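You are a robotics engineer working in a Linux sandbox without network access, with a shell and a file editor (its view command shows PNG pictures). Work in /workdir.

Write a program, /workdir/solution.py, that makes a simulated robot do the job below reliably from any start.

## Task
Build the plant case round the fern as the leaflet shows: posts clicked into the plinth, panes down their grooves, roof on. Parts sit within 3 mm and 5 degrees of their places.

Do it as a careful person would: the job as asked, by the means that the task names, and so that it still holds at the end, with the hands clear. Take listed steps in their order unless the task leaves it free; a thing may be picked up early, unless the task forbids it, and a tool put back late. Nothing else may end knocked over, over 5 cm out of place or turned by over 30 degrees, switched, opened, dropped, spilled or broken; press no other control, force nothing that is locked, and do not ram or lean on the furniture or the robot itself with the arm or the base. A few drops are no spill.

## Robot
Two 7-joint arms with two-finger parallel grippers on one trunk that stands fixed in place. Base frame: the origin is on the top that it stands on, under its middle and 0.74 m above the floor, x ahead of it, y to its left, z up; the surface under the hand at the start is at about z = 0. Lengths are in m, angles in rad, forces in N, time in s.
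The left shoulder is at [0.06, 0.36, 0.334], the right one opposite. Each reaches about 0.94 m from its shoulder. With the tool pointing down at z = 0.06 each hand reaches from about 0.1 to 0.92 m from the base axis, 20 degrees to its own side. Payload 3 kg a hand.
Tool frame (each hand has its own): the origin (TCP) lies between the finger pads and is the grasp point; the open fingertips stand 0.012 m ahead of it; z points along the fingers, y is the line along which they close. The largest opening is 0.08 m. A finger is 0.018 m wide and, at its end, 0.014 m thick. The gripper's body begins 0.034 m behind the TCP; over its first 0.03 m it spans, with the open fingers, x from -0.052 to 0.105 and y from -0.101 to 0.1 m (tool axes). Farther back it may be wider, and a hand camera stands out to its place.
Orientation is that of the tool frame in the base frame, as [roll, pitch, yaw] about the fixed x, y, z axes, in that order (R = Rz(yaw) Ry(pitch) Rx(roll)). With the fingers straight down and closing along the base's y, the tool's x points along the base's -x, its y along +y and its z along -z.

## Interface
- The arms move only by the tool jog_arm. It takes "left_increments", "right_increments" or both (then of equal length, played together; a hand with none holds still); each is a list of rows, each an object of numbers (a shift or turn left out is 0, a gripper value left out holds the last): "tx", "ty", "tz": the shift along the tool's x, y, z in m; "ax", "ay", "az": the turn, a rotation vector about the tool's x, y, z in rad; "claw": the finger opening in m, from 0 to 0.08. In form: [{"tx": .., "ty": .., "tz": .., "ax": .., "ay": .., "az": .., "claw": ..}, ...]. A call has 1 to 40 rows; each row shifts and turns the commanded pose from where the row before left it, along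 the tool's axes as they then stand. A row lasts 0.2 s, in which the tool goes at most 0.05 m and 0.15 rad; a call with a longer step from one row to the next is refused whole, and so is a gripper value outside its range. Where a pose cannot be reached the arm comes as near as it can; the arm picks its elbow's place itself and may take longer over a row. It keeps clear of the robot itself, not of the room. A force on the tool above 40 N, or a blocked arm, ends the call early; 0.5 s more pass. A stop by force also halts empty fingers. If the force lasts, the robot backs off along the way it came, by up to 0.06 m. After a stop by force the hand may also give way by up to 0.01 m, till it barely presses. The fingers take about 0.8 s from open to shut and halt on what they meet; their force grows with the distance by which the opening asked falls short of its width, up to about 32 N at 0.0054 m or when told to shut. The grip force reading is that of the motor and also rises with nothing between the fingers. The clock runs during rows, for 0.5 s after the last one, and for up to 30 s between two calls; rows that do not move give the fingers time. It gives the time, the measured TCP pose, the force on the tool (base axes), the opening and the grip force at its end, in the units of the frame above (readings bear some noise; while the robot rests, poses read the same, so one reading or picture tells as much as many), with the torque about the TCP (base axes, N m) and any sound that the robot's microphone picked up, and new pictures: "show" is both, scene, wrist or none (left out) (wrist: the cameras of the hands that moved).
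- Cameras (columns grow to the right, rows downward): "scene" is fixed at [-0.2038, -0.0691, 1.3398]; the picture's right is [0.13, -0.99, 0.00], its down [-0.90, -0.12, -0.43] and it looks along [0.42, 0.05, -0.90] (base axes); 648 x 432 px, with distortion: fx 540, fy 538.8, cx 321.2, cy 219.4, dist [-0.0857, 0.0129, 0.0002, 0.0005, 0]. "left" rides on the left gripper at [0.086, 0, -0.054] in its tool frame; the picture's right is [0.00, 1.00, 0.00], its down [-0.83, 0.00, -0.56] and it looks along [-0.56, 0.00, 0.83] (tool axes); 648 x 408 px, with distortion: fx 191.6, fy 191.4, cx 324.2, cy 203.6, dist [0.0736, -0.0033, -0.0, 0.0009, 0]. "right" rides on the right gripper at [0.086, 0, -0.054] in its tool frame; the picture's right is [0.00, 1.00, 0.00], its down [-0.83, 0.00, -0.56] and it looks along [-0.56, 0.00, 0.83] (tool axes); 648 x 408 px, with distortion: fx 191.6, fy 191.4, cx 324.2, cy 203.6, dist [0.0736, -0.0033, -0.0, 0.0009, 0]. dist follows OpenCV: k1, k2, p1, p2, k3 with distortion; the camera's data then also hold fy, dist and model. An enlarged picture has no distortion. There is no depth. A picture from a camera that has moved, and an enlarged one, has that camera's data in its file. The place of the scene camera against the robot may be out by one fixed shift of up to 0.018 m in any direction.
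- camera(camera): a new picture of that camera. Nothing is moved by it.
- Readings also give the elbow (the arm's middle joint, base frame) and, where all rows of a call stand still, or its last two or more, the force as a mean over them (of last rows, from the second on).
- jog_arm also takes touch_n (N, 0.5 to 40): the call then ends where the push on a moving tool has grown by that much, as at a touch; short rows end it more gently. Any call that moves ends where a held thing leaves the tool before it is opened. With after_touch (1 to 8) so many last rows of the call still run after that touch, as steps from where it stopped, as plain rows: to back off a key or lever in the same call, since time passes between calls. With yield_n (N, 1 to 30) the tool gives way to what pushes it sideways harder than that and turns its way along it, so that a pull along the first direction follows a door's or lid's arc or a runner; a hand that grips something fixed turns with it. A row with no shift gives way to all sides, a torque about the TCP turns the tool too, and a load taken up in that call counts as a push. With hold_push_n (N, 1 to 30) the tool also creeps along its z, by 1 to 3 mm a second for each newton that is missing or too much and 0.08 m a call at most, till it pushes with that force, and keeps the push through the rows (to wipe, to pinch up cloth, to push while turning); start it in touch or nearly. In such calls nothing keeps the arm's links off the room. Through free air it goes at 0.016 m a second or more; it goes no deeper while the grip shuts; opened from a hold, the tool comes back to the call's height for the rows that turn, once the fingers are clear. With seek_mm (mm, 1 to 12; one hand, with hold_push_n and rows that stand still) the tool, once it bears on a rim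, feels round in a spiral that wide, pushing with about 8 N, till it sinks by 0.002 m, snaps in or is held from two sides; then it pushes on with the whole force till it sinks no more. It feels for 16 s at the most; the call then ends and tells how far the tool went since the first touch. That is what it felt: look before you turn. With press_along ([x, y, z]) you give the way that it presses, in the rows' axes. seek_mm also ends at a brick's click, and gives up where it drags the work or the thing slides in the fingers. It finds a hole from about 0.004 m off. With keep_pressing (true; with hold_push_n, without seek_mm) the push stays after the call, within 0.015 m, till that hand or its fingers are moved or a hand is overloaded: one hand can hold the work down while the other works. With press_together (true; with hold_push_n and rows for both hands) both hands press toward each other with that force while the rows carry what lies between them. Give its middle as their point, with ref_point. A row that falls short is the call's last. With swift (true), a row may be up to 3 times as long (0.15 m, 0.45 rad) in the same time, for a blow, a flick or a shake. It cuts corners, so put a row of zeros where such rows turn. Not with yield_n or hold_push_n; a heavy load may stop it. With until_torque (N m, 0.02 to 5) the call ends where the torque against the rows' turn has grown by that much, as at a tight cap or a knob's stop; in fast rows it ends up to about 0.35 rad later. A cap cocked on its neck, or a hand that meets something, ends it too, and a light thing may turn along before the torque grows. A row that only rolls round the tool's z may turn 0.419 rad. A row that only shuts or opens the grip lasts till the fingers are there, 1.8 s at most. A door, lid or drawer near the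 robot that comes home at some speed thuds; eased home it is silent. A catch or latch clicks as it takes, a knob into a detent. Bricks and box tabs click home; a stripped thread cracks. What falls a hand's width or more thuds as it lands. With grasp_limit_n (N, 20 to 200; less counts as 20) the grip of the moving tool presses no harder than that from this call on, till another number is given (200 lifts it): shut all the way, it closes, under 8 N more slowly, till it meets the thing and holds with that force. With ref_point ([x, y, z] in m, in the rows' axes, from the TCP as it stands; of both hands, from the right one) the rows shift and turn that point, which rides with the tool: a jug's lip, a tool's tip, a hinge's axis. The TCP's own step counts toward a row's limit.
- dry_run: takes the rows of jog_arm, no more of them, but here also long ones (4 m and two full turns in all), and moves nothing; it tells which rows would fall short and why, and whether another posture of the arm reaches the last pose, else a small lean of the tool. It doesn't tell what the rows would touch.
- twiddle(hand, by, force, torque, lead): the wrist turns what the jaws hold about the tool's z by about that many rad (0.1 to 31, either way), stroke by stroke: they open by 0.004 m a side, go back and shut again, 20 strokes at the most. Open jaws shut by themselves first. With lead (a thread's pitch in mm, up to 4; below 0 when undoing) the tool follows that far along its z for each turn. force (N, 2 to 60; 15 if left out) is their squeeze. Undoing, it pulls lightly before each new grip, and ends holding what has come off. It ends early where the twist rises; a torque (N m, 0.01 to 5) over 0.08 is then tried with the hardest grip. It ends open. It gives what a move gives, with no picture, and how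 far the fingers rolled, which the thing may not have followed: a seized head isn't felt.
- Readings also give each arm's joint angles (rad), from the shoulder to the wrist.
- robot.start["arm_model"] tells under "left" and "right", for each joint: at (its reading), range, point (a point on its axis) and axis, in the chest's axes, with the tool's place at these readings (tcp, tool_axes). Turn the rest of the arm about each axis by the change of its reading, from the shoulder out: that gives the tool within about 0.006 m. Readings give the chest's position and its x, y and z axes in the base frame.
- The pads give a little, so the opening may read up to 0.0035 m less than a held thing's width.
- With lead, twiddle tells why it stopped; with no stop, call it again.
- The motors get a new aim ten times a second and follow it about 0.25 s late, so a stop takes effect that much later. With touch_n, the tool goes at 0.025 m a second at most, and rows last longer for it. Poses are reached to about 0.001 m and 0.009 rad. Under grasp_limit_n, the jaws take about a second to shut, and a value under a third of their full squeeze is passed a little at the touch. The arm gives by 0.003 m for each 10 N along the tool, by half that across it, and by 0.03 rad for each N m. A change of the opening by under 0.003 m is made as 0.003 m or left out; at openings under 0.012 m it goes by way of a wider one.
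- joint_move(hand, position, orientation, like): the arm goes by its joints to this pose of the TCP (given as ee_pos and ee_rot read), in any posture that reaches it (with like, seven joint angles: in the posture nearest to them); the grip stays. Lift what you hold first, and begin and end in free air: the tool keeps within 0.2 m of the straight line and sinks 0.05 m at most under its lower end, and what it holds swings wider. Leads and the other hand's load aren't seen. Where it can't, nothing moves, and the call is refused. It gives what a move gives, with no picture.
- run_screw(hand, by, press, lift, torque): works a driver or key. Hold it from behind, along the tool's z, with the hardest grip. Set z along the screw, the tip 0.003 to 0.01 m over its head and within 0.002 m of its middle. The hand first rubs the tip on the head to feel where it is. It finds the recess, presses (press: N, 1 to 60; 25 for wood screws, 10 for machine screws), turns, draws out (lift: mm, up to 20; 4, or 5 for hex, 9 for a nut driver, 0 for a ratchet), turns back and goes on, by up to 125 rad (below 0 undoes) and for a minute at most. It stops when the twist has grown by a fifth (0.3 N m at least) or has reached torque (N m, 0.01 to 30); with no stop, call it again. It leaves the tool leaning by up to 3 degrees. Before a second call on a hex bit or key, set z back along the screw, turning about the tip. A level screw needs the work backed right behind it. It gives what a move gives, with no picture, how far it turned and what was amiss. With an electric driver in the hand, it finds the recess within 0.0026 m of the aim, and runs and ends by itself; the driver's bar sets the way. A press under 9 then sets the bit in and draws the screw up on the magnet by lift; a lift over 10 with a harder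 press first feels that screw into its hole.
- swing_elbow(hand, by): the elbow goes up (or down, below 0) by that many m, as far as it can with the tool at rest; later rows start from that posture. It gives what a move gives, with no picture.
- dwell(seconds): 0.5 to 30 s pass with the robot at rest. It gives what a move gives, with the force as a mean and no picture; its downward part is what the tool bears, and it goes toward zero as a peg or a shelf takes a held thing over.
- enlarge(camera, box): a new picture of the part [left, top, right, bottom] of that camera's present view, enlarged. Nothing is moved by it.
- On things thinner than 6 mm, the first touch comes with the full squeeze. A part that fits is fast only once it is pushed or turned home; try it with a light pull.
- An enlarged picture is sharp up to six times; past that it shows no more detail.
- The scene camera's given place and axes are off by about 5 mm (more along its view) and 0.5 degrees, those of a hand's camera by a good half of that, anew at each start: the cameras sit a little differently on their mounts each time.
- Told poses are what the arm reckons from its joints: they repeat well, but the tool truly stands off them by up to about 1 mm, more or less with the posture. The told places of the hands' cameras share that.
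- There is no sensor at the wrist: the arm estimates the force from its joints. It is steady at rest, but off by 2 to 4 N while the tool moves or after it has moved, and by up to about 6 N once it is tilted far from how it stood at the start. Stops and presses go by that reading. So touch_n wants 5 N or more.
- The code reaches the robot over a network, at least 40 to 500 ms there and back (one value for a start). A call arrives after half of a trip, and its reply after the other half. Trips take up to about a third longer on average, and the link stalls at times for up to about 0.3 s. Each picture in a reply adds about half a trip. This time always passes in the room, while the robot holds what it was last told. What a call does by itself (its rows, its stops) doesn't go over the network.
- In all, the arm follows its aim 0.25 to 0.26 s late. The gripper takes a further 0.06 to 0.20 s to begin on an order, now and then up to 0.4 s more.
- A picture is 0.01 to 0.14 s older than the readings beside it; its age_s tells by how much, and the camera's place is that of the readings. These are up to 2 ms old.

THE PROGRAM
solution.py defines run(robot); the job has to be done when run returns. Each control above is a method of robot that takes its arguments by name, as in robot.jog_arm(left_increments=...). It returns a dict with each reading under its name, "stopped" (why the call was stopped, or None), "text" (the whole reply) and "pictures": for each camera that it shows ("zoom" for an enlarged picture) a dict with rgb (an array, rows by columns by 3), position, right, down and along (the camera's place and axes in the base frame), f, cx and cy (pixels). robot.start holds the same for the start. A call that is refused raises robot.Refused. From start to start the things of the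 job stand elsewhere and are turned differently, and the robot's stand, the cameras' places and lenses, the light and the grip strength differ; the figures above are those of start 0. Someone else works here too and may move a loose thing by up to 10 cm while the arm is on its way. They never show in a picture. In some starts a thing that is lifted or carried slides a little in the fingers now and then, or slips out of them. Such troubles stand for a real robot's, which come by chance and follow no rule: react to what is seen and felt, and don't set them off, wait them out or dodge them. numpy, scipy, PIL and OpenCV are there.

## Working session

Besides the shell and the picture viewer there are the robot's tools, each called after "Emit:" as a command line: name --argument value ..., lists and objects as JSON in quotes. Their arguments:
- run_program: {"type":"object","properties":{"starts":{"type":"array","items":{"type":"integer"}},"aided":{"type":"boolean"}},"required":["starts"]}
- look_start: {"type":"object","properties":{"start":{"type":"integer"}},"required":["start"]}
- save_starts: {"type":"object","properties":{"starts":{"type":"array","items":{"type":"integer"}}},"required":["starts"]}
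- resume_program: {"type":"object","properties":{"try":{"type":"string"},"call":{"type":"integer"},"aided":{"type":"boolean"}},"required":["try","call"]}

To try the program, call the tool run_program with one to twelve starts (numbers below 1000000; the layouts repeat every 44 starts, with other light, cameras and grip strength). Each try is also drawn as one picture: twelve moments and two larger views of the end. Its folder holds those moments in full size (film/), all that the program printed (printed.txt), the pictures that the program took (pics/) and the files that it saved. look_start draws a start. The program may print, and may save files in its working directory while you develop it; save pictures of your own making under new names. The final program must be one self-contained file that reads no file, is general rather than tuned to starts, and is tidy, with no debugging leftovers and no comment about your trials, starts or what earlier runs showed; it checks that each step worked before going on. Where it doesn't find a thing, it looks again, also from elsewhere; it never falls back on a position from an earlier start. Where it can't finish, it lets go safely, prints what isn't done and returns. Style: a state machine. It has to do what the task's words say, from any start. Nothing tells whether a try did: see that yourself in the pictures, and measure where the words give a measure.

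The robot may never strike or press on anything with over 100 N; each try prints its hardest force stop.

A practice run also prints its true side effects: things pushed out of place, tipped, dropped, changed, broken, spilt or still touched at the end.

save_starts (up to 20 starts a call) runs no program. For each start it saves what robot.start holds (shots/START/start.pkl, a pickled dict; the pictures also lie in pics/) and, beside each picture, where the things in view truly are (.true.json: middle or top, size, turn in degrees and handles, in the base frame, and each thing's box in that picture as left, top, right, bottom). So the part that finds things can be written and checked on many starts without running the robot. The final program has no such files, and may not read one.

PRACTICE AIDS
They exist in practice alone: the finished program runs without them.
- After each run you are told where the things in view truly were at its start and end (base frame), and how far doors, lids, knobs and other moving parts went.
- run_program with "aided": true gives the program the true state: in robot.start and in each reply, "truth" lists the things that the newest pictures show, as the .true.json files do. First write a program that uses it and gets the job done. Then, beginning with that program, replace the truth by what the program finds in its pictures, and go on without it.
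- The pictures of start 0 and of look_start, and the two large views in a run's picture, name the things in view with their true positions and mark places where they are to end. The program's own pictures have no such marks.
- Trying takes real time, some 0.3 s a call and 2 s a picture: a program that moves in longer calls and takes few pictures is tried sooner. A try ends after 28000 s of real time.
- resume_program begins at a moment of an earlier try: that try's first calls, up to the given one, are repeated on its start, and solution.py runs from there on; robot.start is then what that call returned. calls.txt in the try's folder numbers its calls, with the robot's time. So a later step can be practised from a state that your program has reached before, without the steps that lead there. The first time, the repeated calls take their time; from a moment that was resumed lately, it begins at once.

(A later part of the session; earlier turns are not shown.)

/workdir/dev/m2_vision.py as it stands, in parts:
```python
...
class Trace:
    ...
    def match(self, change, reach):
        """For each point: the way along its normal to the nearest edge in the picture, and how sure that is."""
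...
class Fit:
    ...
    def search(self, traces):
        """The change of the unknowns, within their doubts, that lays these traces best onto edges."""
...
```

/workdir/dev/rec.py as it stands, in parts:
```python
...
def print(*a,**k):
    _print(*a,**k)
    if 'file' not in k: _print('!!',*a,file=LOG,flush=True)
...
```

```bash
cd /workdir && cat > tools/sv.py <<'E'
#!/usr/bin/env python3
# sv.py RUN: condensed story of a run with the lying posts that were found
import sys,re
L=open('/workdir/runs/%s/log.txt'%sys.argv[1]).read().split('\n'); a=int(sys.argv[2]) if len(sys.argv)>2 else 0; b=int(sys.argv[3]) if len(sys.argv)>3 else 9999; n=0
for k,l in enumerate(L):
    m=re.match(r'(\d+) ',l)
    if m: n=int(m.group(1))
    if not a<=n<=b: continue
    if l.startswith('!!') or '# plan' in l or '# drag' in l or 'HEARD' in l or (' drag jog' in l) or 'stopped' in l and ' click ' not in l: print(n,l[:200])
    elif '# found' in l and '<post' in l or '# sight' in l:
        t=L[k+1]; e=re.search(r'mine-true \[(.*?)\]',t); tl=re.search(r'tilt (\d+)',t)
        if e and int(tl.group(1))>20 and (max(abs(float(x)) for x in e.group(1).split())<25 or 'sight' in l): print(n,l[:110],t[22:120])
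E
python3 tools/sv.py 049_start3101 90 | head -70; echo; python3 tools/sv.py 049_start3109 90 | head -70
```

```text
94 !! dropped by the test
114   # plan post right 1.1420 [  0.   0. 122.] rot [180. -20. 180.]
134 134 click jog right t 266.3 [0.4834, 0.0199, 0.1285] [3.14, -0.345, -2.202] F [-1.3, 2.5, -1.0] o 0.018 {'touch_n': 18, 'e': '-0.1 0.9 10.9'} stopped in row 8 (right hand): the force on the tool chang
138 !! no post is to be seen
158 !! no post is to be seen
178   # plan post right 2.0197 [  0.   0. 124.] rot [180. -40. 180.]
199 199 enter jog right t 397.4 [0.3551, 0.1139, 0.1443] [3.136, -0.7, -2.201] F [-1.3, 0.0, 1.0] o 0.018 {'touch_n': 6, 'e': '0.5 0.3 9.3'} stopped in row 6 (right hand): the force on the tool changed by
211 211 enter jog right t 413.1 [0.3542, 0.1135, 0.1445] [3.136, -0.7, -2.201] F [-1.2, 0.4, 1.2] o 0.018 {'touch_n': 6, 'e': '-0.2 0.5 9.3'} stopped in row 6 (right hand): the force on the tool changed b
223 223 enter jog right t 428.4 [0.3544, 0.113, 0.1448] [3.136, -0.7, -2.201] F [-1.0, -0.1, 2.1] o 0.018 {'touch_n': 6, 'e': '-0.2 0.3 9.4'} stopped in row 5 (right hand): the force on the tool changed b
249 249 enter jog right t 460.0 [0.3548, 0.1143, 0.1437] [3.142, -0.693, -2.204] F [-1.4, 0.3, 1.6] o 0.018 {'touch_n': 6, 'e': '2.4 3.0 8.4'} stopped in row 6 (right hand): the force on the tool changed 
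261 261 enter jog right t 475.4 [0.3543, 0.1119, 0.1438] [3.142, -0.693, -2.204] F [-1.3, -0.3, 2.2] o 0.018 {'touch_n': 6, 'e': '1.2 2.3 8.6'} stopped in row 6 (right hand): the force on the tool changed
273 273 enter jog right t 491.0 [0.3527, 0.1127, 0.1436] [3.14, -0.693, -2.204] F [-1.2, 0.0, 1.2] o 0.018 {'touch_n': 6, 'e': '1.7 1.7 8.5'} stopped in row 6 (right hand): the force on the tool changed b
277 !! the post does not go in
306 306 enter jog right t 558.1 [0.3534, 0.1114, 0.1434] [3.133, -0.723, -2.19] F [0.1, 0.5, 1.3] o 0.018 {'touch_n': 6, 'e': '0.4 0.0 7.5'} stopped in row 5 (right hand): the force on the tool changed by
319 319 click jog right t 576.5 [0.3553, 0.1143, 0.1286] [3.131, -0.724, -2.189] F [-5.9, -4.0, 2.4] o 0.018 {'touch_n': 18, 'e': '-2.0 -0.4 8.4'} stopped in row 8 (right hand): the force on the tool chan
323 !! no post is to be seen
344   # found 0.8107 <post [355.  448.4  18.4] rot [ -0.07 -83.61  53.9 ] sup 0.38/0> [0.31, 0.389, 0.027] yaw -177.0 tilt 83 mine-true [ 1.  -0.8 -0.3] yaw 53.9 tilt 83.6
344   # found 0.6012 <post [351.1 444.2  18.3] rot [ 156.03  -89.9  -101.71] sup 0.27/0> [0.31, 0.389, 0.027] yaw -177.0 tilt 83 mine-true [-2.6 -5.7 -8.8] yaw -101.7 tilt 90.1
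344 !! forced drag
345 345 drag jog left t 638.2 [0.3925, 0.3597, 0.7928] [3.136, 0.641, 3.135] F [1.6, 1.4, -1.6] o 0.0562 {'e': '0.3 -0.3 0.3'}  
349   # drag <post [355.  448.4  18.4] rot [ -0.   -83.61  53.83] sup 0.38/0> [325.9 408.7  52.9] rot [180.   -25.   143.83] [412.5 458.7  52.9] rot [180.   -25.   143.83]
350 350 drag jog left t 649.9 [0.3257, 0.4084, 0.0532] [3.142, -0.436, 2.511] F [1.3, 2.7, 1.5] o 0.0562 {'touch_n': 8, 'e': '-0.2 -0.3 0.3'}  
351 351 drag jog left t 651.6 [0.3255, 0.4092, 0.0513] [3.142, -0.436, 2.511] F [1.2, 1.4, 1.2] o 0.0562 {'touch_n': 5, 'e': '6.4 -4.5 16.5'} stopped in row 5 (left hand): the force on the tool changed by
352 352 drag jog left t 656.1 [0.391, 0.4552, 0.0385] [-3.129, -0.438, 2.508] F [1.0, 1.6, -2.5] o 0.0562 {'touch_n': 12, 'e': '-21.0 -3.9 -12.8'} stopped in row 19 (left hand): the force on the tool chan
353 353 drag jog left t 657.1 [0.3907, 0.4549, 0.0586] [-3.133, -0.437, 2.508] F [-0.7, 1.8, 0.0] o 0.0562 {'e': '-0.3 -0.3 0.1'}  
353 !! the post lay badly for a grip
372   # found 0.8497 <post [388.6 483.4  18.6] rot [-103.38  -89.8   162.56] sup 0.44/0> [0.35, 0.42, 0.018] yaw 72.0 tilt 90 mine-true [ 0.1 -1.   0.5] yaw 162.6 tilt 90.0
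372   # found 0.6589 <post [388.3 482.5  17.9] rot [-104.18  -89.79  163.23] sup 0.44/0> [0.35, 0.42, 0.018] yaw 72.0 tilt 90 mine-true [-0.3 -1.8 -0.2] yaw 163.2 tilt 90.1
372   # plan post left 6.4085 [ 5.  0. 28.] rot [  0. -90.   0.]
381   # sight <post [389.6 484.   17.6] rot [ 59.36 -90.     0.  ] sup 0.57/0> [0.35, 0.42, 0.018] yaw 72.0 tilt 90 mine-true [ 1.4 -0.5 -0.4] yaw 149.4 tilt 90.0
385   # plan post right 14.9401 [ -8.   0. 110.] rot [180.  52. 180.]
390 390 lay_aside jog left t 751.6 [0.1431, -0.1003, 0.0135] [-3.138, 0.002, -0.002] F [0.3, 0.7, 1.7] o 0.0173 {'touch_n': 5, 'e': '0.1 -0.3 12.0'} stopped in row 8 (left hand): the force on the tool cha
392 !! the post is laid aside for a new grip
392   # plan post right 14.9891 [ -8.   0. 110.] rot [180.  52. 180.]
401   # sight <post [117.6 -98.1   8.8] rot [ 0.3 90.   0. ] sup 0.66/0> [0.191, -0.1, 0.009] yaw -1.0 tilt 90 mine-true [ 1.6  1.5 -0.2] yaw 89.7 tilt 90.0
403 403 take jog right t 775.6 [0.2281, -0.0986, 0.0241] [-3.138, -0.662, 3.138] F [-0.3, -0.6, 2.1] o 0.04 {'touch_n': 8, 'e': '0.5 0.1 7.3'} stopped in row 8 (right hand): the force on the tool changed 
404 404 take jog right t 776.8 [0.228, -0.0987, 0.0241] [-3.138, -0.662, 3.138] F [0.3, -0.6, 1.3] o 0.04 {'touch_n': 8, 'e': '0.4 -0.0 7.3'} stopped in row 1 (right hand): the force on the tool changed b
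404 !! the hand met something at the post
425   # found 0.8748 <post [118.9 -98.7  16.9] rot [70.72 89.42 70.48] sup 0.44/0> [0.191, -0.1, 0.009] yaw -1.0 tilt 90 mine-true [2.9 0.9 8.1] yaw 70.5 tilt 89.8
425   # found 0.7299 <post [117.9 -98.7  17.1] rot [ -71.3   -89.47 -109.03] sup 0.40/0> [0.191, -0.1, 0.009] yaw -1.0 tilt 90 mine-true [1.9 0.9 8.3] yaw -109.0 tilt 89.8
425   # found 0.6982 <post [118.9 -98.7  16.9] rot [70.56 89.42 70.33] sup 0.44/0> [0.191, -0.1, 0.009] yaw -1.0 tilt 90 mine-true [2.9 0.9 8.1] yaw 70.3 tilt 89.8
425   # found 0.5229 <post [ 251.5 -102.9    6.7] rot [  9.54 -87.94 -10.49] sup 0.29/0> [0.191, -0.1, 0.009] yaw -1.0 tilt 90 mine-true [-14.4  -1.6   0.4] yaw -10.5 tilt 88.0
425   # plan post left 3.0289 [ 5.  0. 80.] rot [  0. -90.   0.]
434   # sight <post [117.  -99.9   8.6] rot [179.71 -90.     0.  ] sup 0.52/0> [0.191, -0.1, 0.009] yaw -1.0 tilt 90 mine-true [ 1.  -0.3 -0.4] yaw -90.3 tilt 90.0
436   # sight <post [ 117.  -100.1    9.1] rot [179.75 -90.     0.  ] sup 0.52/0> [0.191, -0.1, 0.009] yaw -1.0 tilt 90 mine-true [ 1.  -0.4  0.1] yaw -90.2 tilt 90.0
440   # plan post right 11.9572 [ -7.8   0.  126. ] rot [180.  45. 180.]
444 444 lay_aside jog left t 873.4 [0.2187, -0.0283, 0.0138] [3.138, -0.002, -0.783] F [0.8, 2.1, 0.6] o 0.0173 {'touch_n': 5, 'e': '0.2 0.2 11.3'} stopped in row 7 (left hand): the force on the tool chan
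446 !! the post is laid aside for a new grip
446   # plan post right 11.9201 [ -7.8   0.  126. ] rot [180.  45. 180.]
456   # sight <post [162.8  28.9   9. ] rot [45.03 90.    0.  ] sup 0.68/0> [0.214, -0.024, 0.009] yaw -46.0 tilt 90 mine-true [ 1.8 -0.2  0. ] yaw -135.0 tilt 90.0
472 472 click jog right t 938.9 [0.2887, 0.0121, 0.1344] [3.138, 0.782, -0.639] F [-2.9, -0.8, -4.0] o 0.018 {'touch_n': 18, 'e': '-1.4 -0.4 11.5'} stopped in row 6 (right hand): the force on the tool cha
476 !! enough
476 !! t 942.1 calls 476 cpu 180 MB 426

97 !! dropped by the test
117   # found 0.8223 <post [304.  351.2  26.7] rot [ -5.85  85.47 104.79] sup 0.33/0> [0.279, 0.421, 0.035] yaw 22.0 tilt 85 mine-true [-1.4  0.2 -2.4] yaw 104.8 tilt 85.5
117   # found 0.6025 <post [303.7 351.1  27.1] rot [ -6.16  85.61 104.4 ] sup 0.33/0> [0.279, 0.421, 0.035] yaw 22.0 tilt 85 mine-true [-1.6  0.1 -2.2] yaw 104.4 tilt 85.6
117   # found 0.5088 <post [273.9 497.7  36. ] rot [178.64 -85.64 -99.81] sup 0.20/0> [0.279, 0.421, 0.035] yaw 22.0 tilt 85 mine-true [-19.6   3.3  -4.7] yaw -99.8 tilt 94.4
117 !! forced drag
117 !! no arm can take the post
138   # found 0.8267 <post [307.  353.   26.4] rot [  3.76  84.87 115.61] sup 0.29/0> [0.279, 0.421, 0.035] yaw 22.0 tilt 85 mine-true [ 0.2  1.4 -1.9] yaw 115.6 tilt 84.9
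138   # found 0.5886 <post [303.9 358.6  18.3] rot [  0.82  89.79 112.45] sup 0.27/0> [0.279, 0.421, 0.035] yaw 22.0 tilt 85 mine-true [ -2.7   7.3 -16.5] yaw 112.4 tilt 89.8
138   # plan post right 2.6319 [  0.   0. 124.] rot [180. -40. 180.]
157 157 click jog right t 286.4 [0.3405, 0.1565, 0.1311] [3.142, -0.697, 3.11] F [0.5, 0.7, -5.1] o 0.018 {'touch_n': 18, 'e': '0.2 -1.3 11.1'} stopped in row 7 (right hand): the force on the tool changed
161   # plan post left 1.3349 [  0.   0. 124.] rot [180. -40. 180.]
186 186 click jog left t 331.5 [0.3365, 0.0364, 0.1312] [-3.14, -0.689, 1.539] F [1.0, -1.1, -1.2] o 0.018 {'touch_n': 26, 'e': '-0.1 -1.4 14.9'} stopped in row 6 (left hand): the force on the tool change
190 !! no post is to be seen
209   # found 0.8235 <post [304.3 352.8  22.6] rot [ -0.68  84.34 109.9 ] sup 0.27/0> [0.279, 0.421, 0.035] yaw 22.0 tilt 85 mine-true [-0.9  1.7 -5. ] yaw 109.9 tilt 84.3
209   # found 0.6212 <post [304.1 352.9  22. ] rot [ -0.49  84.06 109.98] sup 0.27/0> [0.279, 0.421, 0.035] yaw 22.0 tilt 85 mine-true [-1.   1.8 -5.3] yaw 110.0 tilt 84.1
209 !! no post is to be seen
229   # found 0.8016 <post [300.3 363.2  18.1] rot [-86.19  89.49  23.41] sup 0.35/0> [0.279, 0.421, 0.035] yaw 22.0 tilt 85 mine-true [ -3.9  12.9 -16.9] yaw 23.4 tilt 90.0
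229 !! no post is to be seen
249   # found 0.8157 <post [302.  360.3  17.5] rot [-53.98  89.5   56.21] sup 0.31/0> [0.279, 0.421, 0.035] yaw 22.0 tilt 85 mine-true [ -2.8   9.7 -17.1] yaw 56.2 tilt 89.7
249   # found 0.5586 <post [302.1 360.   17.5] rot [-56.68  89.52  53.5 ] sup 0.31/0> [0.279, 0.421, 0.035] yaw 22.0 tilt 85 mine-true [ -2.8   9.4 -17.1] yaw 53.5 tilt 89.7
249 !! no post is to be seen
269   # found 0.8416 <post [305.8 352.8  30.5] rot [ -1.2   87.43 110.4 ] sup 0.31/0> [0.279, 0.421, 0.035] yaw 22.0 tilt 85 mine-true [-0.8  1.4 -1.1] yaw 110.4 tilt 87.4
269   # found 0.5512 <post [305.7 352.9  28.9] rot [ -0.88  86.66 110.69] sup 0.32/0> [0.279, 0.421, 0.035] yaw 22.0 tilt 85 mine-true [-0.8  1.6 -1.7] yaw 110.7 tilt 86.7
269   # plan post left 16.5697 [11.  0. 80.] rot [  0. -90.   0.]
277   # sight <post [310.5 352.5  19.1] rot [ -0.   -89.79 -70.27] sup 0.41/0> [0.279, 0.421, 0.035] yaw 22.0 tilt 85 mine-true [  6.2   2.1 -15.7] yaw -70.3 tilt 89.8
277 !! the post has to be taken in another way
278 278 drag jog right t 533.5 [0.3923, -0.3599, 0.7924] [-3.14, 0.639, -3.138] F [2.5, 1.6, 0.6] o 0.0559 {'e': '-0.1 0.1 -0.1'}  
284   # drag <post [310.5 352.5  19.1] rot [ -0.   -89.79 -70.27] sup 0.41/0> [293.8 399.1  48.2] rot [ 180.      0.   -160.27] [319.6 302.5  48.2] rot [ 180.      0.   -160.27]
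285 285 drag jog right t 550.0 [0.2947, 0.3984, 0.0579] [-3.141, 0.002, -2.793] F [-0.3, 0.8, 0.9] o 0.0559 {'touch_n': 8, 'e': '0.9 -0.7 9.7'} stopped in row 8 (right hand): the force on the tool changed
286 286 drag jog right t 554.8 [0.3192, 0.3026, 0.0286] [-3.14, 0.002, -2.793] F [0.1, 0.9, -1.5] o 0.0559 {'touch_n': 12, 'e': '-0.4 0.1 -29.3'}  
287 287 drag jog right t 556.6 [0.3187, 0.3034, 0.0478] [-3.14, 0.002, -2.793] F [1.0, 1.4, -1.5] o 0.0559 {'e': '-0.5 0.8 -0.8'}  
287 !! the post lay badly for a grip
308   # found 0.5980 <post [276.1 282.5  17.9] rot [-113.24   89.94  -24.61] sup 0.39/0> [0.282, 0.357, 0.025] yaw 26.0 tilt 85 mine-true [-4.1  0.5 -7.1] yaw -24.6 tilt 90.0
308   # found 0.4974 <post [280.  446.5  17.8] rot [-36.82 -89.92 125.48] sup 0.38/0> [0.282, 0.357, 0.025] yaw 26.0 tilt 85 mine-true [-3.8 14.5 -7.1] yaw 125.5 tilt 89.9
309 309 drag jog right t 622.9 [0.2818, -0.175, 0.3478] [3.142, -0.787, 3.141] F [-0.2, 2.8, -0.8] o 0.0559 {'e': '0.3 0.4 0.2'}  
310   # drag <post [276.1 282.5  17.9] rot [-180.     89.98  -91.37] sup 0.39/0> [277.3 332.   46.9] rot [180.   -25.   178.63] [298.  318.6  46.9] rot [-180.    -25.   -166.37]
311 311 drag jog right t 629.4 [0.2776, 0.3322, 0.0474] [-3.141, -0.434, 3.114] F [0.7, 2.7, 0.2] o 0.0559 {'touch_n': 8, 'e': '0.3 0.2 0.5'}  
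312 312 drag jog right t 631.0 [0.2775, 0.3323, 0.0471] [3.135, -0.435, 3.116] F [1.0, 2.7, -2.5] o 0.0559 {'touch_n': 5, 'e': '8.7 0.1 18.4'} stopped in row 5 (right hand): the force on the tool changed 
313 313 drag jog right t 633.0 [0.2964, 0.3201, 0.0452] [3.126, -0.431, -2.897] F [0.4, 1.3, 0.8] o 0.0559 {'touch_n': 12, 'e': '-1.8 1.5 -1.9'} stopped in row 5 (right hand): the force on the tool change
314 314 drag jog right t 633.8 [0.297, 0.3201, 0.0653] [3.129, -0.431, -2.899] F [0.6, 2.4, -1.7] o 0.0559 {'e': '0.6 0.0 0.1'}  
314 !! the post lay badly for a grip
335   # found 0.6615 <post [311.9 273.   16.9] rot [  2.96  85.63 104.81] sup 0.32/0> [0.295, 0.345, 0.024] yaw 22.0 tilt 87 mine-true [ 1.5  1.2 -1.4] yaw 104.8 tilt 85.6
335   # found 0.5538 <post [311.7 273.1  16.1] rot [  2.38  85.19 104.13] sup 0.32/0> [0.295, 0.345, 0.024] yaw 22.0 tilt 87 mine-true [ 1.5  1.3 -1.6] yaw 104.1 tilt 85.2
335   # found 0.5224 <post [276.7 406.9  33. ] rot [-176.6   -83.95  -78.28] sup 0.28/0> [0.295, 0.345, 0.024] yaw 22.0 tilt 87 mine-true [  1.2 -10.1   1.1] yaw -78.3 tilt 96.0
335   # plan post right 7.5408 [-5.  0. 28.] rot [-0. 90.  0.]
342   # sight <post [309.2 275.3  17. ] rot [ -0.    88.98 103.85] sup 0.35/0> [0.295, 0.345, 0.024] yaw 22.0 tilt 87 mine-true [-3.7  3.1 -5.6] yaw 103.9 tilt 89.0
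346   # plan post right 15.5459 [ -7.8   0.  126. ] rot [180.  45. 180.]
351 351 lay_aside jog right t 724.7 [0.2153, 0.0535, 0.0125] [-3.138, 0.0, -1.573] F [0.3, -0.4, 1.9] o 0.018 {'touch_n': 5, 'e': '0.3 0.5 10.4'} stopped in row 7 (right hand): the force on the tool chang
353 !! the post is laid aside for a new grip
353   # plan post right 15.0012 [ -7.8   0.  126. ] rot [180.  45. 180.]
362   # sight <post [217.5  25.    8.6] rot [-93.35  90.     0.  ] sup 0.62/0> [0.215, 0.098, 0.009] yaw 93.0 tilt 90 mine-true [-1.9  1.9 -0.4] yaw 3.4 tilt 90.0
362 !! the post has to be taken in another way
362   # plan post right 19.9222 [ -8.   0. 110.] rot [180.  52. 180.]
368   # sight <post [217.4  22.6   9.9] rot [-92.97  90.     0.  ] sup 0.61/0> [0.215, 0.098, 0.009] yaw 93.0 tilt 90 mine-true [-1.5 -0.5  0.9] yaw 3.0 tilt 90.0
372 !! the post cannot be brought to a seat
397 397 click jog right t 821.6 [0.4911, 0.1515, 0.1169] [3.136, 0.906, 3.099] F [2.8, 0.1, 0.7] o 0.0175 {'touch_n': 18, 'e': '0.4 -0.1 11.0'} stopped in row 7 (right hand): the force on the tool changed
401 !! enough
401 !! t 824.1 calls 401 cpu 209 MB 438
```

```bash
cd /workdir && ls && wc -l dev/m*.py && cat build.sh && cat tools/ed.py
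```

```text
__pycache__
bak
build.sh
dev
pics
runs
shots
solution.py
start0
tools
view
    90 dev/m0_head.py
   368 dev/m1_motion.py
   375 dev/m2_vision.py
   220 dev/m2b_find.py
   357 dev/m3_parts.py
   864 dev/m4_job.py
  2274 total
#!/bin/bash
# build.sh dev [RUN CALL] -> solution.py with recorder (resuming from a snapshot) ; build.sh final -> tidy
cd /workdir
if [ "$1" = final ]; then
  cat dev/m0_head.py dev/m1_motion.py dev/m2_vision.py dev/m2b_find.py dev/m3_parts.py dev/m4_job.py | python3 tools/strip.py > solution.py
else
  cat dev/m0_head.py dev/m1_motion.py dev/m2_vision.py dev/m2b_find.py dev/m3_parts.py dev/m4_job.py dev/rec.py > solution.py
  [ -n "$2" ] && echo "RESUME=('$2',$3)" >> solution.py
fi
python3 -m py_compile solution.py && wc -l solution.py
def sub(p,a,b,new):
    s=open(p).read(); i=s.index(a); j=s.index(b,i) if b else len(s); open(p,'w').write(s[:i]+new+s[j:])
def rep(p,a,b):
    s=open(p).read(); assert a in s,a; open(p,'w').write(s.replace(a,b))
H='/workdir/dev/m0_head.py'; M='/workdir/dev/m1_motion.py'; V='/workdir/dev/m2_vision.py'; F='/workdir/dev/m2b_find.py'; J='/workdir/dev/m4_job.py'; P='/workdir/dev/m3_parts.py'; R='/workdir/dev/rec.py'
```

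```bash
cd /workdir && cat dev/m4_job.py | head -520
```

```text
# ---------------------------------------------------------------- the job

STATIONS = [((0.34, 0.33, 0.34), 22), ((0.46, 0.25, 0.36), 38), ((0.33, 0.06, 0.34), 15)]     # left hand: place, tilt
NEAR_STATION = ((0.25, 0.2, 0.34), 45)      # sees the bench beside the robot's foot
UNKNOWN = [block(frame([0.36, 0, 0]), (0.2, 0.55), 0.24)]
HOVER = 0.004           # a part is lined up this far over its seat's mouth
TIGHT = -0.004          # the least room for a short move; the balls round the hand are a little generous
FEELS = [(0, 0), (0, 0), (1, 0), (-1, 0), (0, 1), (0, -1), (2, 0), (-2, 0),
         (1, 1), (-1, -1), (1, -1), (-1, 1), (3, 0), (-3, 0)]       # mm, ahead and across
MEETING = np.array([0.36, 0.0, 0.42])       # where a pane is passed from hand to hand
TAKER_OPENING, HANDS_APART = 0.04, 0.012
MOST_TROUBLES = 12      # with one part


def leaflet_blocks(x, y, half):
    """Steps that cover the leaflet, which leans back from its foot at x."""
    return [block(frame([x + 0.1 + LEAFLET_SLOPE * low, y, 0]), (0.11, half), low + 0.03) for low in np.arange(0, 0.26, 0.03)]


def corner_blocks(x, y):
    """The two walls and the tall plant, by the middle of the row of panes in that corner."""
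    return [block(frame([x + 0.81, 0, 0]), (0.5, 2), 2), block(frame([0, y - 0.8, 0]), (2, 0.5), 2),
            block(frame([x + 0.247, y + 0.86, 0]), (0, 0), 0.6, radius=0.125)]


def tools_block(y):
    """The low things on the left, which begin at y."""
    return block(frame([0.28, y + 0.3, 0]), (0.55, 0.3), 0.1)


class Job:
    """The state machine: each state is a method that returns the next one."""

    def __init__(self, robot):
        self.robot, self.reply = robot, robot.start
        self.arms = [Arm(self, hand) for hand in ("left", "right")]
        self.columns = [arm.chain.column for arm in self.arms]
        self.eyes = {arm: View(robot.start["pictures"][arm.hand], arm) for arm in self.arms}
        self.leaflet = leaflet_blocks(0.49, 0, 0.3)     # the nearest that it may be, till it is seen
        self.row = np.array([0.355, -0.225])            # the same for the middle of the row of panes
        self.plinth = None
        self.loose, self.built, self.racks, self.boards, self.calibrated = [], [], [], [], []
        self.arm = self.part = self.grip = None
        self.seating = True
        self.troubles = self.misses = 0
        self.tried = Counter()      # for each arm and grip, what counts against it for the present part
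        self.width = 0.0            # the opening with which the held part was gripped
        self.fast = False           # it has been felt to sit in its seat, or sticks there
        self.slipped = False        # it has slipped from its grip
        self.proved = None          # after how many misses the other hand last saw it sit right in the fingers
        self.surveyed = False       # the plinth has been looked for since the part was taken
        self.case_views = []        # of the plinth, taken for a part that hides it
        self.random = np.random.default_rng(0)

    def run(self):
        state = self.begin
        while state:
            try:
                state = state()
            except (Trouble, self.robot.Refused, ValueError, IndexError) as trouble:        # the last two: a failed fit
                print(trouble)
                self.troubles += 1
                if state == self.give_up:
                    return
                state = self.recover if self.troubles < MOST_TROUBLES else self.give_up

    # ------------------------------------------------------------ helpers

    def call(self, name, **arguments):
        reply = getattr(self.robot, name)(**arguments)
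        self.reply = {**self.reply, **reply}
        if "snap" in (reply.get("heard") or "") and self.holds() and self.part.kind is POST:
            self.fast = True
        if "left the tool" in (reply.get("stopped") or ""):
            self.slipped = True
        return reply

    def again(self, why, state):
        """Goes back to a state that needs no new look round, unless that has been done too often."""
        if self.troubles + 1 >= MOST_TROUBLES:
            raise Trouble(why)
        print(why)
        self.troubles += 1
        return state

    @property
    def room(self):
        """What stands round the work. The hand may go among the tools only to fetch what has fallen there."""
        tools = max([self.row[1] + 0.84] + [part.origin[1, 3] + 0.2 for part in self.loose + [self.part] if part and part.fallen])
        return self.leaflet + corner_blocks(*self.row) + [tools_block(tools), BEHIND] + CAMERA_MAST

    def other(self, arm):
        return self.arms[arm is self.arms[0]]

    def open_seats(self, kind):
        return [seat for seat in kind.seats if not any(part.seat is seat for part in self.built)]

    def seat_poses(self, kind):
        return [self.plinth.pose @ seat for seat in self.open_seats(kind)]

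    @property
    def due(self):
        """The kind of part that goes in next."""
        return next((kind for kind in KINDS if self.open_seats(kind)), None)

    def room_built(self, margin=0.0):
        return [one for part in self.built for one in room_taken(part.kind, self.plinth.pose @ part.seat, margin)]

    def obstacles(self, without=None):
        if self.plinth is None:
            return self.room + UNKNOWN
        blocks = self.room + self.racks + [block(self.plinth.pose, PLINTH_HALF, PLINTH_TOP)] + self.room_built()
        return blocks + [one for part in self.loose if part is not without for one in room_taken(part.kind, part.pose)]

    def go(self, arm, posture, blocks):
        """One arm works at a time; the other waits high up."""
        idle = self.other(arm)
        if np.abs(idle.posture - PARKED).max() > 0.15:
            idle.travel(PARKED, blocks)
        arm.travel(posture, blocks)

    def look(self, arm, points=None):
        """A new picture from the hand's camera, enlarged to show the points."""
        if points is not None:
            eye = self.eyes[arm]
            pixels = eye.pixels(carry(inverse(arm.pose @ inverse(eye.tool) @ eye.camera), points))
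            low, high = np.clip(pixels.min(0), 0, eye.size), np.clip(pixels.max(0), 0, eye.size)
            share = max(1 / 6, ((high - low + 16) / eye.size).max())
            if share < 0.85:
                corner = np.clip((low + high - share * eye.size) / 2, 0, (1 - share) * eye.size)
                box = np.r_[corner, corner + share * eye.size].astype(int).tolist()
                return View(self.call("enlarge", camera=arm.hand, box=box)["pictures"]["zoom"], arm)
        return View(self.call("camera", camera=arm.hand)["pictures"][arm.hand], arm)

    def look_aslant(self, shifts, points):
        """A view from the first of these places near by that has room, if any has. The hand comes back."""
        arm, start = self.arm, self.arm.aim
        rooms = np.minimum([arm.room_along([shifted(start, shift)], self.obstacles()) for shift in shifts], 0.02)
        if rooms.max() < 0:
            return []
        arm.move(shifted(start, shifts[rooms.argmax()]), touch_n=12)
        view = self.look(arm, points)
        arm.move(start)
        return [view]

    def look_sideways(self, points):
        return self.look_aslant([self.arm.aim[:3, :3] @ [0, side * 0.05, -0.02] for side in (-1, 1)], points)

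    def case(self, spread, pose=None):
        """The plinth with what is built on it, as one body that stands level."""
        shape = plinth_shape()
        for part in self.built:
            shape.add(part.shape, part.seat, edges=part.kind is POST)
        pose = self.plinth.pose if pose is None else pose
        return Body(shape, upright(pose[:3, 3], yaw_of(pose)), doubt(spread, 0.0005, 0.15, spread * 500))

    def case_corners(self):
        top = POST_HEIGHT if len(self.built) > 1 else PLINTH_TOP
        return carry(self.plinth.pose, [(*np.multiply(PLINTH_HALF, corner), z) for corner in CORNERS for z in (0, top)])

    def on_case(self, part):
        return np.linalg.norm(part.middle[:2] - self.plinth.pose[:2, 3]) < 0.125

    def floor_under(self, poses, without):
        """For a post at these poses: the height of the one level surface that is under it (or nan), and the room round it."""
        balls = POST.balls
        points = np.array([carry(pose, balls) for pose in poses])
        edge = block_distance(points, self.boards) if len(self.boards) == len(BOARD_BEYOND) else 0 * points[..., 0]
        floor = np.where(edge.min(1) > 0.018, 0, np.where(edge.max(1) < -0.008, BOARD, np.nan))
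        return floor, block_distance(points, self.obstacles(without) + self.columns).min(1)

    def free_places(self):
        """Some poses in which the held post would lie on a level place of its own, with room for a grip."""
        poses = [upright((x, y, 0), yaw * DEG) @ frame([-POST_HEIGHT / 2, 0, 0.009], LYING)
                 for x, y, yaw in product(np.arange(0.14, 0.5, 0.025), np.arange(-0.5, 0.51, 0.025), range(0, 360, 45))]
        floor, room = self.floor_under(poses, self.part)
        order = self.random.permutation(len(poses))
        free = [shifted(poses[k], UP * floor[k]) for k in order if floor[k] >= 0 and room[k] > 0.035]
        blocks = self.obstacles(self.part) + self.columns + [ROUND_MAST]
        return list(islice((pose for pose in free if POST.hand_fits(pose @ FLAT_GRIP.pose, blocks)), 24))

    def bed_down(self, part):
        """Puts right what is known of a lying post without a picture."""
        if part.kind is POST and part.lies:
            (floor,), (room,) = self.floor_under([part.pose], part)
            part.floors = (floor,) if floor >= 0 else (0, BOARD)
            part.flat = abs(part.middle[2] - 0.009 - floor) < 0.008 and room > 0.008 and abs(part.pose[2, 2]) < 0.14
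            part.square_up()

    def holds(self):
        if self.part is None or not self.part.held or self.slipped:
            return False
        return max(0.4 * self.width, self.width - 0.003) < self.arm.opening < self.width + 0.007

    # ------------------------------------------------------------ looking round

    def begin(self):
        for arm in self.arms:
            arm.move(frame([0.43, arm.pose[1, 3], 0.38], arm.aim[:3, :3]), 0.04)
        return self.survey

    def survey(self):
        """Looks over the bench from several places, and finds the plinth and the parts that are still to go in."""
        views, blocks = [], self.room + UNKNOWN
        for arm in self.arms:
            if arm is self.arm and self.holds():
                continue
            for (x, y, z), tilt in STATIONS + [NEAR_STATION] * bool(self.troubles):
                elsewhere = self.random.uniform(-1, 1, 3) * [0.04, 0.06, 0.01] * bool(self.troubles)
                place = [x, y if arm.hand == "left" else -y, z] + elsewhere
                ways = [[hand_down(place, yaw * DEG, tilt * DEG)] for yaw in (0, -20, 20)]
                with suppress(NoWay):
                    self.go(arm, arm.choose(ways, blocks, np.array([0, 1, 1]))[1], blocks)
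                    views.append(self.look(arm))
        if len(views) < 2:
            raise Trouble("the arms cannot look round")
        survey = Survey(views)
        if self.plinth is None:
            self.find_leaflet(survey)
        self.find_case(survey)
        if self.holds():
            self.surveyed = True
            return self.carry_over
        if len(self.calibrated) < len(self.arms):
            self.find_parts(survey)
            for arm in self.arms[::-1]:
                if arm not in self.calibrated:
                    self.calibrate(arm)
            survey = Survey(views)
        self.find_parts(survey)
        if any(map(self.missing, KINDS)) and not self.troubles:
            raise Trouble("some part is not to be seen")
        return self.approach

    def find_leaflet(self, survey):
        nearby = [block(frame(), (0.44, 1), 1)] + [block(frame([0, y, 0]), (1, 0.4), 1) for y in (-0.6, 0.6)]
        score, pose = survey.find(LEAFLET_MARKS, [frame()], taken=nearby)[0]
        if score > 0.6:
            poses = [shifted(pose, EY * y) for y in np.arange(-0.1, 0.1, CELL)]
            pose = max(poses, key=lambda pose: survey.score(LEAFLET_ENDS, pose))
            self.leaflet = leaflet_blocks(pose[0, 3], pose[1, 3], LEAFLET_HALF + 0.02)

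    def find_case(self, survey):
        """Finds the plinth by its own marks and those of what stands on it."""
        standing = [part for part in self.built if part.kind in (FERN, POST)]
        marks = np.vstack([PLINTH_MARKS] + [np.c_[carry(part.seat, part.kind.marks[:, :3]), part.kind.marks[:, 3:] * [1, 0.3]]
                                            for part in standing])
        if self.plinth is None:
            poses = [survey.find(marks, turned(frame(), 180, 3))[0][1]]
        else:
            rests = [upright((0, 0, 0), yaw_of(self.plinth.pose) + twist * DEG) for twist in range(-60, 61, 3)]
            poses = [self.plinth.pose, survey.find(marks, rests)[0][1]]
        cases = [self.case(0.003, pose) for pose in poses]
        for case in cases:
            Fit(survey.nearest_views(case.pose[:3, 3]), [case]).run()
            TRACE('case', case, survey.score(marks, case.pose))
        case = max(cases, key=lambda case: case.support)
        if case.support < 0.15:
            raise Trouble("the plinth is not to be seen")
        self.plinth = Body(plinth_shape(), upright(case.pose[:3, 3] * [1, 1, 0], yaw_of(case.pose)))

    def missing(self, kind):
        return len(self.open_seats(kind)) - sum(part.kind is kind for part in self.loose)

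    def in_grooves(self, survey, kind):
        """The panes that stand between two posts, at any height, without having passed their check."""
        marks = rail_marks(kind.size[0])
        for seat in self.seat_poses(kind):
            pose = max((shifted(seat, UP * z) for z in np.arange(0, 0.1, 0.005)), key=lambda pose: survey.score(marks, pose))
            TRACE('grooves', pose, survey.score(marks, pose))
            if survey.score(marks, pose) > 0.5:
                yield Part(kind, pose)

    def find_parts(self, survey):
        """Colours tell where a part may be, and its edges whether it is there. Fallen parts are sought last."""
        self.built = [part for part in self.built
                      if part.kind is not FERN or survey.score(FERN.marks, self.plinth.pose @ part.seat) > 0.15]
        fumbled = self.due if self.due in PANES else None      # it may be in any pose
        self.loose = list(self.in_grooves(survey, fumbled)) if fumbled else []
        taken = self.room_built(0.004) + self.leaflet[:1]
        taken += [one for part in self.loose for one in room_taken(part.kind, part.pose, 0.004)]
        beyond = corner_blocks(*self.row) + [BEHIND]
        for fallen, kinds in product((False, True), ([ROOF], [POST], PANES, [FERN])):
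            ranked = []
            for kind in filter(self.missing, kinds):
                count = self.missing(kind) + 2 * len(kinds) + 7 * fallen
                found = survey.find(kind.marks, kind.falls if fallen else kind.rests, count, taken)
                if fallen and kind is fumbled:
                    marks = frame_marks(kind.size[0])
                    found += survey.find(marks, FLAT_PANE, 4, taken) + Greenery(survey, 0, 0.26, taken + beyond).find(marks, 4)
                for score, pose in found:
                    part = Part(kind, pose)
                    views = survey.nearest_views(part.middle)
                    borne = carry(pose, kind.corners)[:, 2].min() < 0.05 or self.on_case(part)
                    if score > 0.4 - 0.1 * fallen and views and borne:
                        part.locate(views, part.guesses(), scales=(1, 0.4) if kind is fumbled else (0.8,))
                        TRACE('found', score, part)
                        ranked.append((score * part.support, part))
            for merit, part in sorted(ranked, key=lambda pair: -pair[0]):
                overlap = (block_distance(carry(part.pose, part.kind.balls), taken) < 0.004).mean()
                least = part.kind.least_merit * (0.7 if fallen and self.arm else 1.7 if part.kind is fumbled else 1)
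                if self.missing(part.kind) and merit > least and (part.kind is ROOF or overlap < 0.1 + 0.2 * part.askew):
                    self.loose.append(part)
                    taken = taken + room_taken(part.kind, part.pose, 0.004)
        if not self.built:
            self.note_boards()
        for part in self.loose:
            self.bed_down(part)

    def note_boards(self):
        """The rows of posts and of panes tell where their racks and boards are. A board is a block without top or bottom."""
        self.racks, self.boards = [], []
        for kinds, beyond in BOARD_BEYOND.items():
            row = [part for part in self.loose if part.kind in kinds and not part.lies]
            if len(row) > 2:
                axes = row_frame(row)
                self.racks += [block(upright(part.middle, yaw_of(axes)), *RACKS[kinds]) for part in row]
                self.boards.append(block(axes @ frame(EX * beyond), BOARD_HALF, 1, -1))
                if kinds is PANES:
                    self.row = np.median([part.middle[:2] for part in row], 0)

    def calibrate(self, arm):
        """Rolls the hand over the plinth: the three views tell how the camera truly sits on it."""
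        above = self.plinth.pose[:3, 3] + UP * 0.15
        ways = [[hand_down(above, (middle + roll) * DEG) for roll in (110, 0, -110)] for middle in range(-60, 61, 30)]
        self.go(arm, arm.choose(ways, self.obstacles())[1], self.obstacles())
        views = [self.look(arm, self.case_corners())]
        for _ in range(2):
            arm.move(arm.aim @ upright((0, 0, 0), -110 * DEG))
            views.append(self.look(arm, self.case_corners()))
        for spread in (0.005, 0.002):
            case = self.case(spread)
            arm.mount = arm.mount @ Fit(views, [case], mount_doubt=MOUNT_UNKNOWN * spread / 0.005).run().mount_change
            self.plinth.pose = case.pose
        TRACE('calibrated', arm.hand, case, arm.mount)
        if case.support < 0.3:
            arm.mount = np.eye(4)
            raise Trouble("the plinth is not where it was seen")
        self.calibrated.append(arm)

    # ------------------------------------------------------------ taking a part

    def asides(self, kind):
        """Where a part may be laid for a new grip: the fern on the plinth, a post on the bench. A pane needs no place."""
        if kind is FERN:
            return [self.plinth.pose @ upright((0.062 * a, -0.048 * b, PLINTH_TOP + 0.0275), b * 90 * DEG) @ frame(rotation=LYING)
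                    for a, b in CORNERS]
        return self.free_places() if kind is POST else None

    def plan(self, kind, parts, grips, targets, rise):
        """The cheapest arm, part, grip and way with which one of the parts is taken, and gets to one of the targets."""
        for how in (dict(tries=16, lift=0.14 if targets is None else LIFT), dict(tries=64, room=-0.001)):
            least, best = np.inf, None
            for grip, arm in product(grips, self.arms):
                cost = grip.cost + self.tried[arm, grip]
                if cost < least and any(part.has_room_for(grip, self.obstacles(part) + self.columns) for part in parts):
                    if targets is not None:
                        cost += best_way(arm, kind, grip.pose, targets, self.obstacles(parts[0]), rise, near=HOME, **how).cost
                    for part in parts:
                        if cost < least:
                            way = best_way(arm, kind, grip.open_pose, [part.pose], self.obstacles(part),
                                           opening=grip.opening, **how)
                            if cost + way.cost < least:
                                least, best = cost + way.cost, (arm, part, grip, way)
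            if best:
                TRACE('plan', kind.name, best[0].hand, least, best[2].pose)
                return best
        return None

    def plan_seating(self, kind, parts):
        return self.plan(kind, parts, kind.grips, self.seat_poses(kind), kind.rise)

    def plan_taking(self, kind, parts):
        """A plan to seat one of the parts or, failing that, to take one with a spare grip."""
        plan = self.plan_seating(kind, [part for part in parts if part.flat or not (kind is POST and part.lies)])
        self.seating = plan is not None
        return plan or parts and kind.spare_grips and self.plan(kind, parts, kind.spare_grips, self.asides(kind), LIFT)

    def approach(self):
        """Brings the hand up to the next part; one that lies, or is astray on the plinth, comes first if it can."""
        kind = self.due
        if kind is None:
            return self.finish
        parts = [part for part in self.loose if part.kind is kind]
        if not parts:
            raise Trouble("no %s is to be seen" % kind.name)
        astray = [part for part in parts if part.askew or self.on_case(part)]
        plan = self.plan_taking(kind, astray) or self.plan_taking(kind, [part for part in parts if part not in astray])
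        if not plan or plan[2].pinch and self.tried[plan[0], plan[2]]:      # a pinch that has failed is not repeated
            self.tried.clear()
            self.part = next((part for part in parts if part.askew), None)
            if self.part:
                return self.drag
            raise Trouble("no arm can take the %s" % kind.name)
        self.arm, self.part, self.grip, way = plan
        self.part.pose = way.pose
        self.tried[self.arm, self.grip] += 1.5
        self.arm.grip(self.grip.opening or kind.opening)
        try:
            self.go(self.arm, way.posture, self.obstacles())
        except NoWay as trouble:
            self.tried[self.arm, self.grip] = np.inf
            return self.again(str(trouble), self.approach)
        return self.sight

    def drags(self, part, blocks):
        """Ways, backwards, in which the fingertips move a lying part, and nothing else, to where a grip has room."""
        kind, balls = part.kind, carry(part.pose, part.kind.balls)
        least = [min(block_distance(balls, [one]).min(), 0.012) - 0.005 for one in blocks]
        starts = [start for start in part.from_above() if kind.hand_fits(start, blocks, SPREAD)]
        for heading, length, twist in product(range(0, 360, 15), (0.02, 0.035, 0.06, 0.1, 0.14), (0, -15, 15, -45, 45, -90, 90)):
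            way = length * turn(UP * heading * DEG) @ EX
            changes = [upright(part.middle + share * way, share * twist * DEG) @ frame(-part.middle)
                       for share in np.linspace(0, 1, 9)]
            swept, moved = np.array([carry(change, balls) for change in changes]), Part(kind, changes[-1] @ part.pose)
            if (all(block_distance(swept, [one]).min() > room for one, room in zip(blocks, least))
                    and any(moved.has_room_for(grip, blocks) for grip in kind.spare_grips[:6])):
                for start in starts:
                    end = changes[-1] @ start
                    if kind.hand_fits(end, blocks, SPREAD):
                        yield [shifted(end, UP * 0.07), end, start, shifted(start, UP * 0.07)]

    def drag(self):
        """Presses on a lying part with the fingertips, and draws it out of a place in which it cannot be gripped."""
        part, blocks = self.part, self.obstacles(self.part)
        ways = list(self.drags(part, blocks + self.columns + [board[:6] + [0, BOARD] for board in self.boards]))
        ways = [ways[k] for k in self.random.permutation(len(ways))[:160]]
        choices = [(arm, *arm.postures(ways, blocks, SPREAD, room=-0.001)) for arm in self.arms if ways]
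        if not any(np.isfinite(costs).any() for _, costs, _ in choices):
            raise Trouble("no arm can take the %s" % part.kind.name)
        efforts = np.array([np.dot(gap(way[1], way[2]), [8, 1]) for way in ways])
        arm, costs, postures = min(choices, key=lambda choice: (choice[1] + efforts).min())
        best = np.argmin(costs + efforts)
        _, end, start, _ = ways[best]
        self.arm = arm
        arm.grip(SPREAD)
        self.go(arm, postures[best], self.obstacles())
        TRACE('drag', part, start, end)
        arm.touch(start, 0.02)
        arm.move(end @ inverse(start) @ arm.aim, 0.005, hold_push_n=6, touch_n=12)
        arm.aim = arm.pose
        arm.lift(0.02)
        self.part = None
        raise Trouble("the %s lay badly for a grip" % part.kind.name)

    def sight(self):
        """Measures the part from close by, till the hand stands right before it."""
        arm, part, kind = self.arm, self.part, self.part.kind
        others = [other for other in self.loose if other is not part] + [self.case(0)] * (kind in PANES)
        aslant = self.look_sideways(part.surroundings) if kind in PANES or part.lies or part.may_lean else []
        for attempt in range(4):
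            views = aslant + [self.look(arm, part.surroundings)]
            part.locate(views, [part.pose] if attempt else part.guesses(), others)
            self.bed_down(part)
            TRACE('sight', part)
            if part.support < (0.24 if kind is POST and part.lies else 0.3):
                raise Trouble("the %s is not where it was seen" % kind.name)
            tool = part.pose @ self.grip.open_pose
            before = kind.standoff(tool)
            distance, angle = gap(arm.pose, before)
            if angle > 45 * DEG or arm.room_along([before, tool], self.obstacles(part)) < TIGHT:
                return self.again("the %s has to be taken in another way" % kind.name, self.approach)
            if not arm.move(before, touch_n=10):
                raise Trouble("the hand met something before the %s" % kind.name)
            if distance < 0.006 and angle < 6 * DEG:
                break
        return self.take

    def take(self):
        """Closes the fingers on the part and lifts it, unless it stands in a seat already."""
        arm, part, kind = self.arm, self.part, self.part.kind
        tool = part.pose @ self.grip.open_pose
        if self.grip.pinch:
            arm.touch(tool @ frame(-EZ * 0.004), 0.016)
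            tool = arm.aim
        elif not any(arm.move(tool, 0.01, touch_n=8) for _ in range(2)):
            if self.seating or gap(arm.pose, tool)[0] > 0.01:       # a spare grip may be shallow
                raise Trouble("the hand met something at the %s" % kind.name)
            arm.lift(0.001)
        if not self.grip.holds_at(arm.grip(0.0, self.grip.squeeze)):
            raise Trouble("the fingers did not close on the %s" % kind.name)
        if part in self.loose:
            self.loose.remove(part)
            part.origin = part.pose
        self.note_grip(tool)
        for part.seat in self.open_seats(kind):
            distance, angle = gap(self.over_seat(np.clip(self.height(), 0, kind.depth)), part.origin)
            if kind in (POST, *PANES) and distance < 0.008 and angle < 10 * DEG:
                return self.click if kind is POST else self.lower
        if not arm.lift(LIFT, 0.0125) or not self.holds():
            raise Trouble("the %s did not come up" % kind.name)
        return self.carry_over

    def note_grip(self, tool):
        """The fingers have closed on the part, and the grip asked for the hand to be at this pose."""
        arm, part = self.arm, self.part
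        self.width, self.misses, self.proved = arm.opening, 0, None
        self.fast = self.slipped = self.surveyed = False
        part.pose = part.taken = shifted(inverse(self.grip.pose), (inverse(arm.aim) @ tool)[:3, 3])
        part.held, part.play = True, np.multiply(self.grip.play or part.kind.play, [0.001] * 3 + [DEG] * 3)
        arm.carries(carry(part.pose, part.kind.balls))

    def way_down(self, pose):
        return best_way(self.arm, self.part.kind, inverse(self.part.pose), [pose], self.obstacles(), LIFT, tries=48)

    def put_down(self, way):
        """Sets the held part down by touch, and lets go of it."""
        arm, part = self.arm, self.part
        if np.isinf(way.cost):
            raise Trouble("there is no place to put the %s down" % part.kind.name)
        self.go(arm, way.posture, self.obstacles())
        arm.lift(0.02 - LIFT, 0.005, touch_n=10)
        arm.lift((way.pose - arm.pose @ part.pose)[2, 3] - 0.012, 0.004, touch_n=5)
        self.let_go()
        self.loose.append(part)
        self.bed_down(part)

    def lay_aside(self):
```

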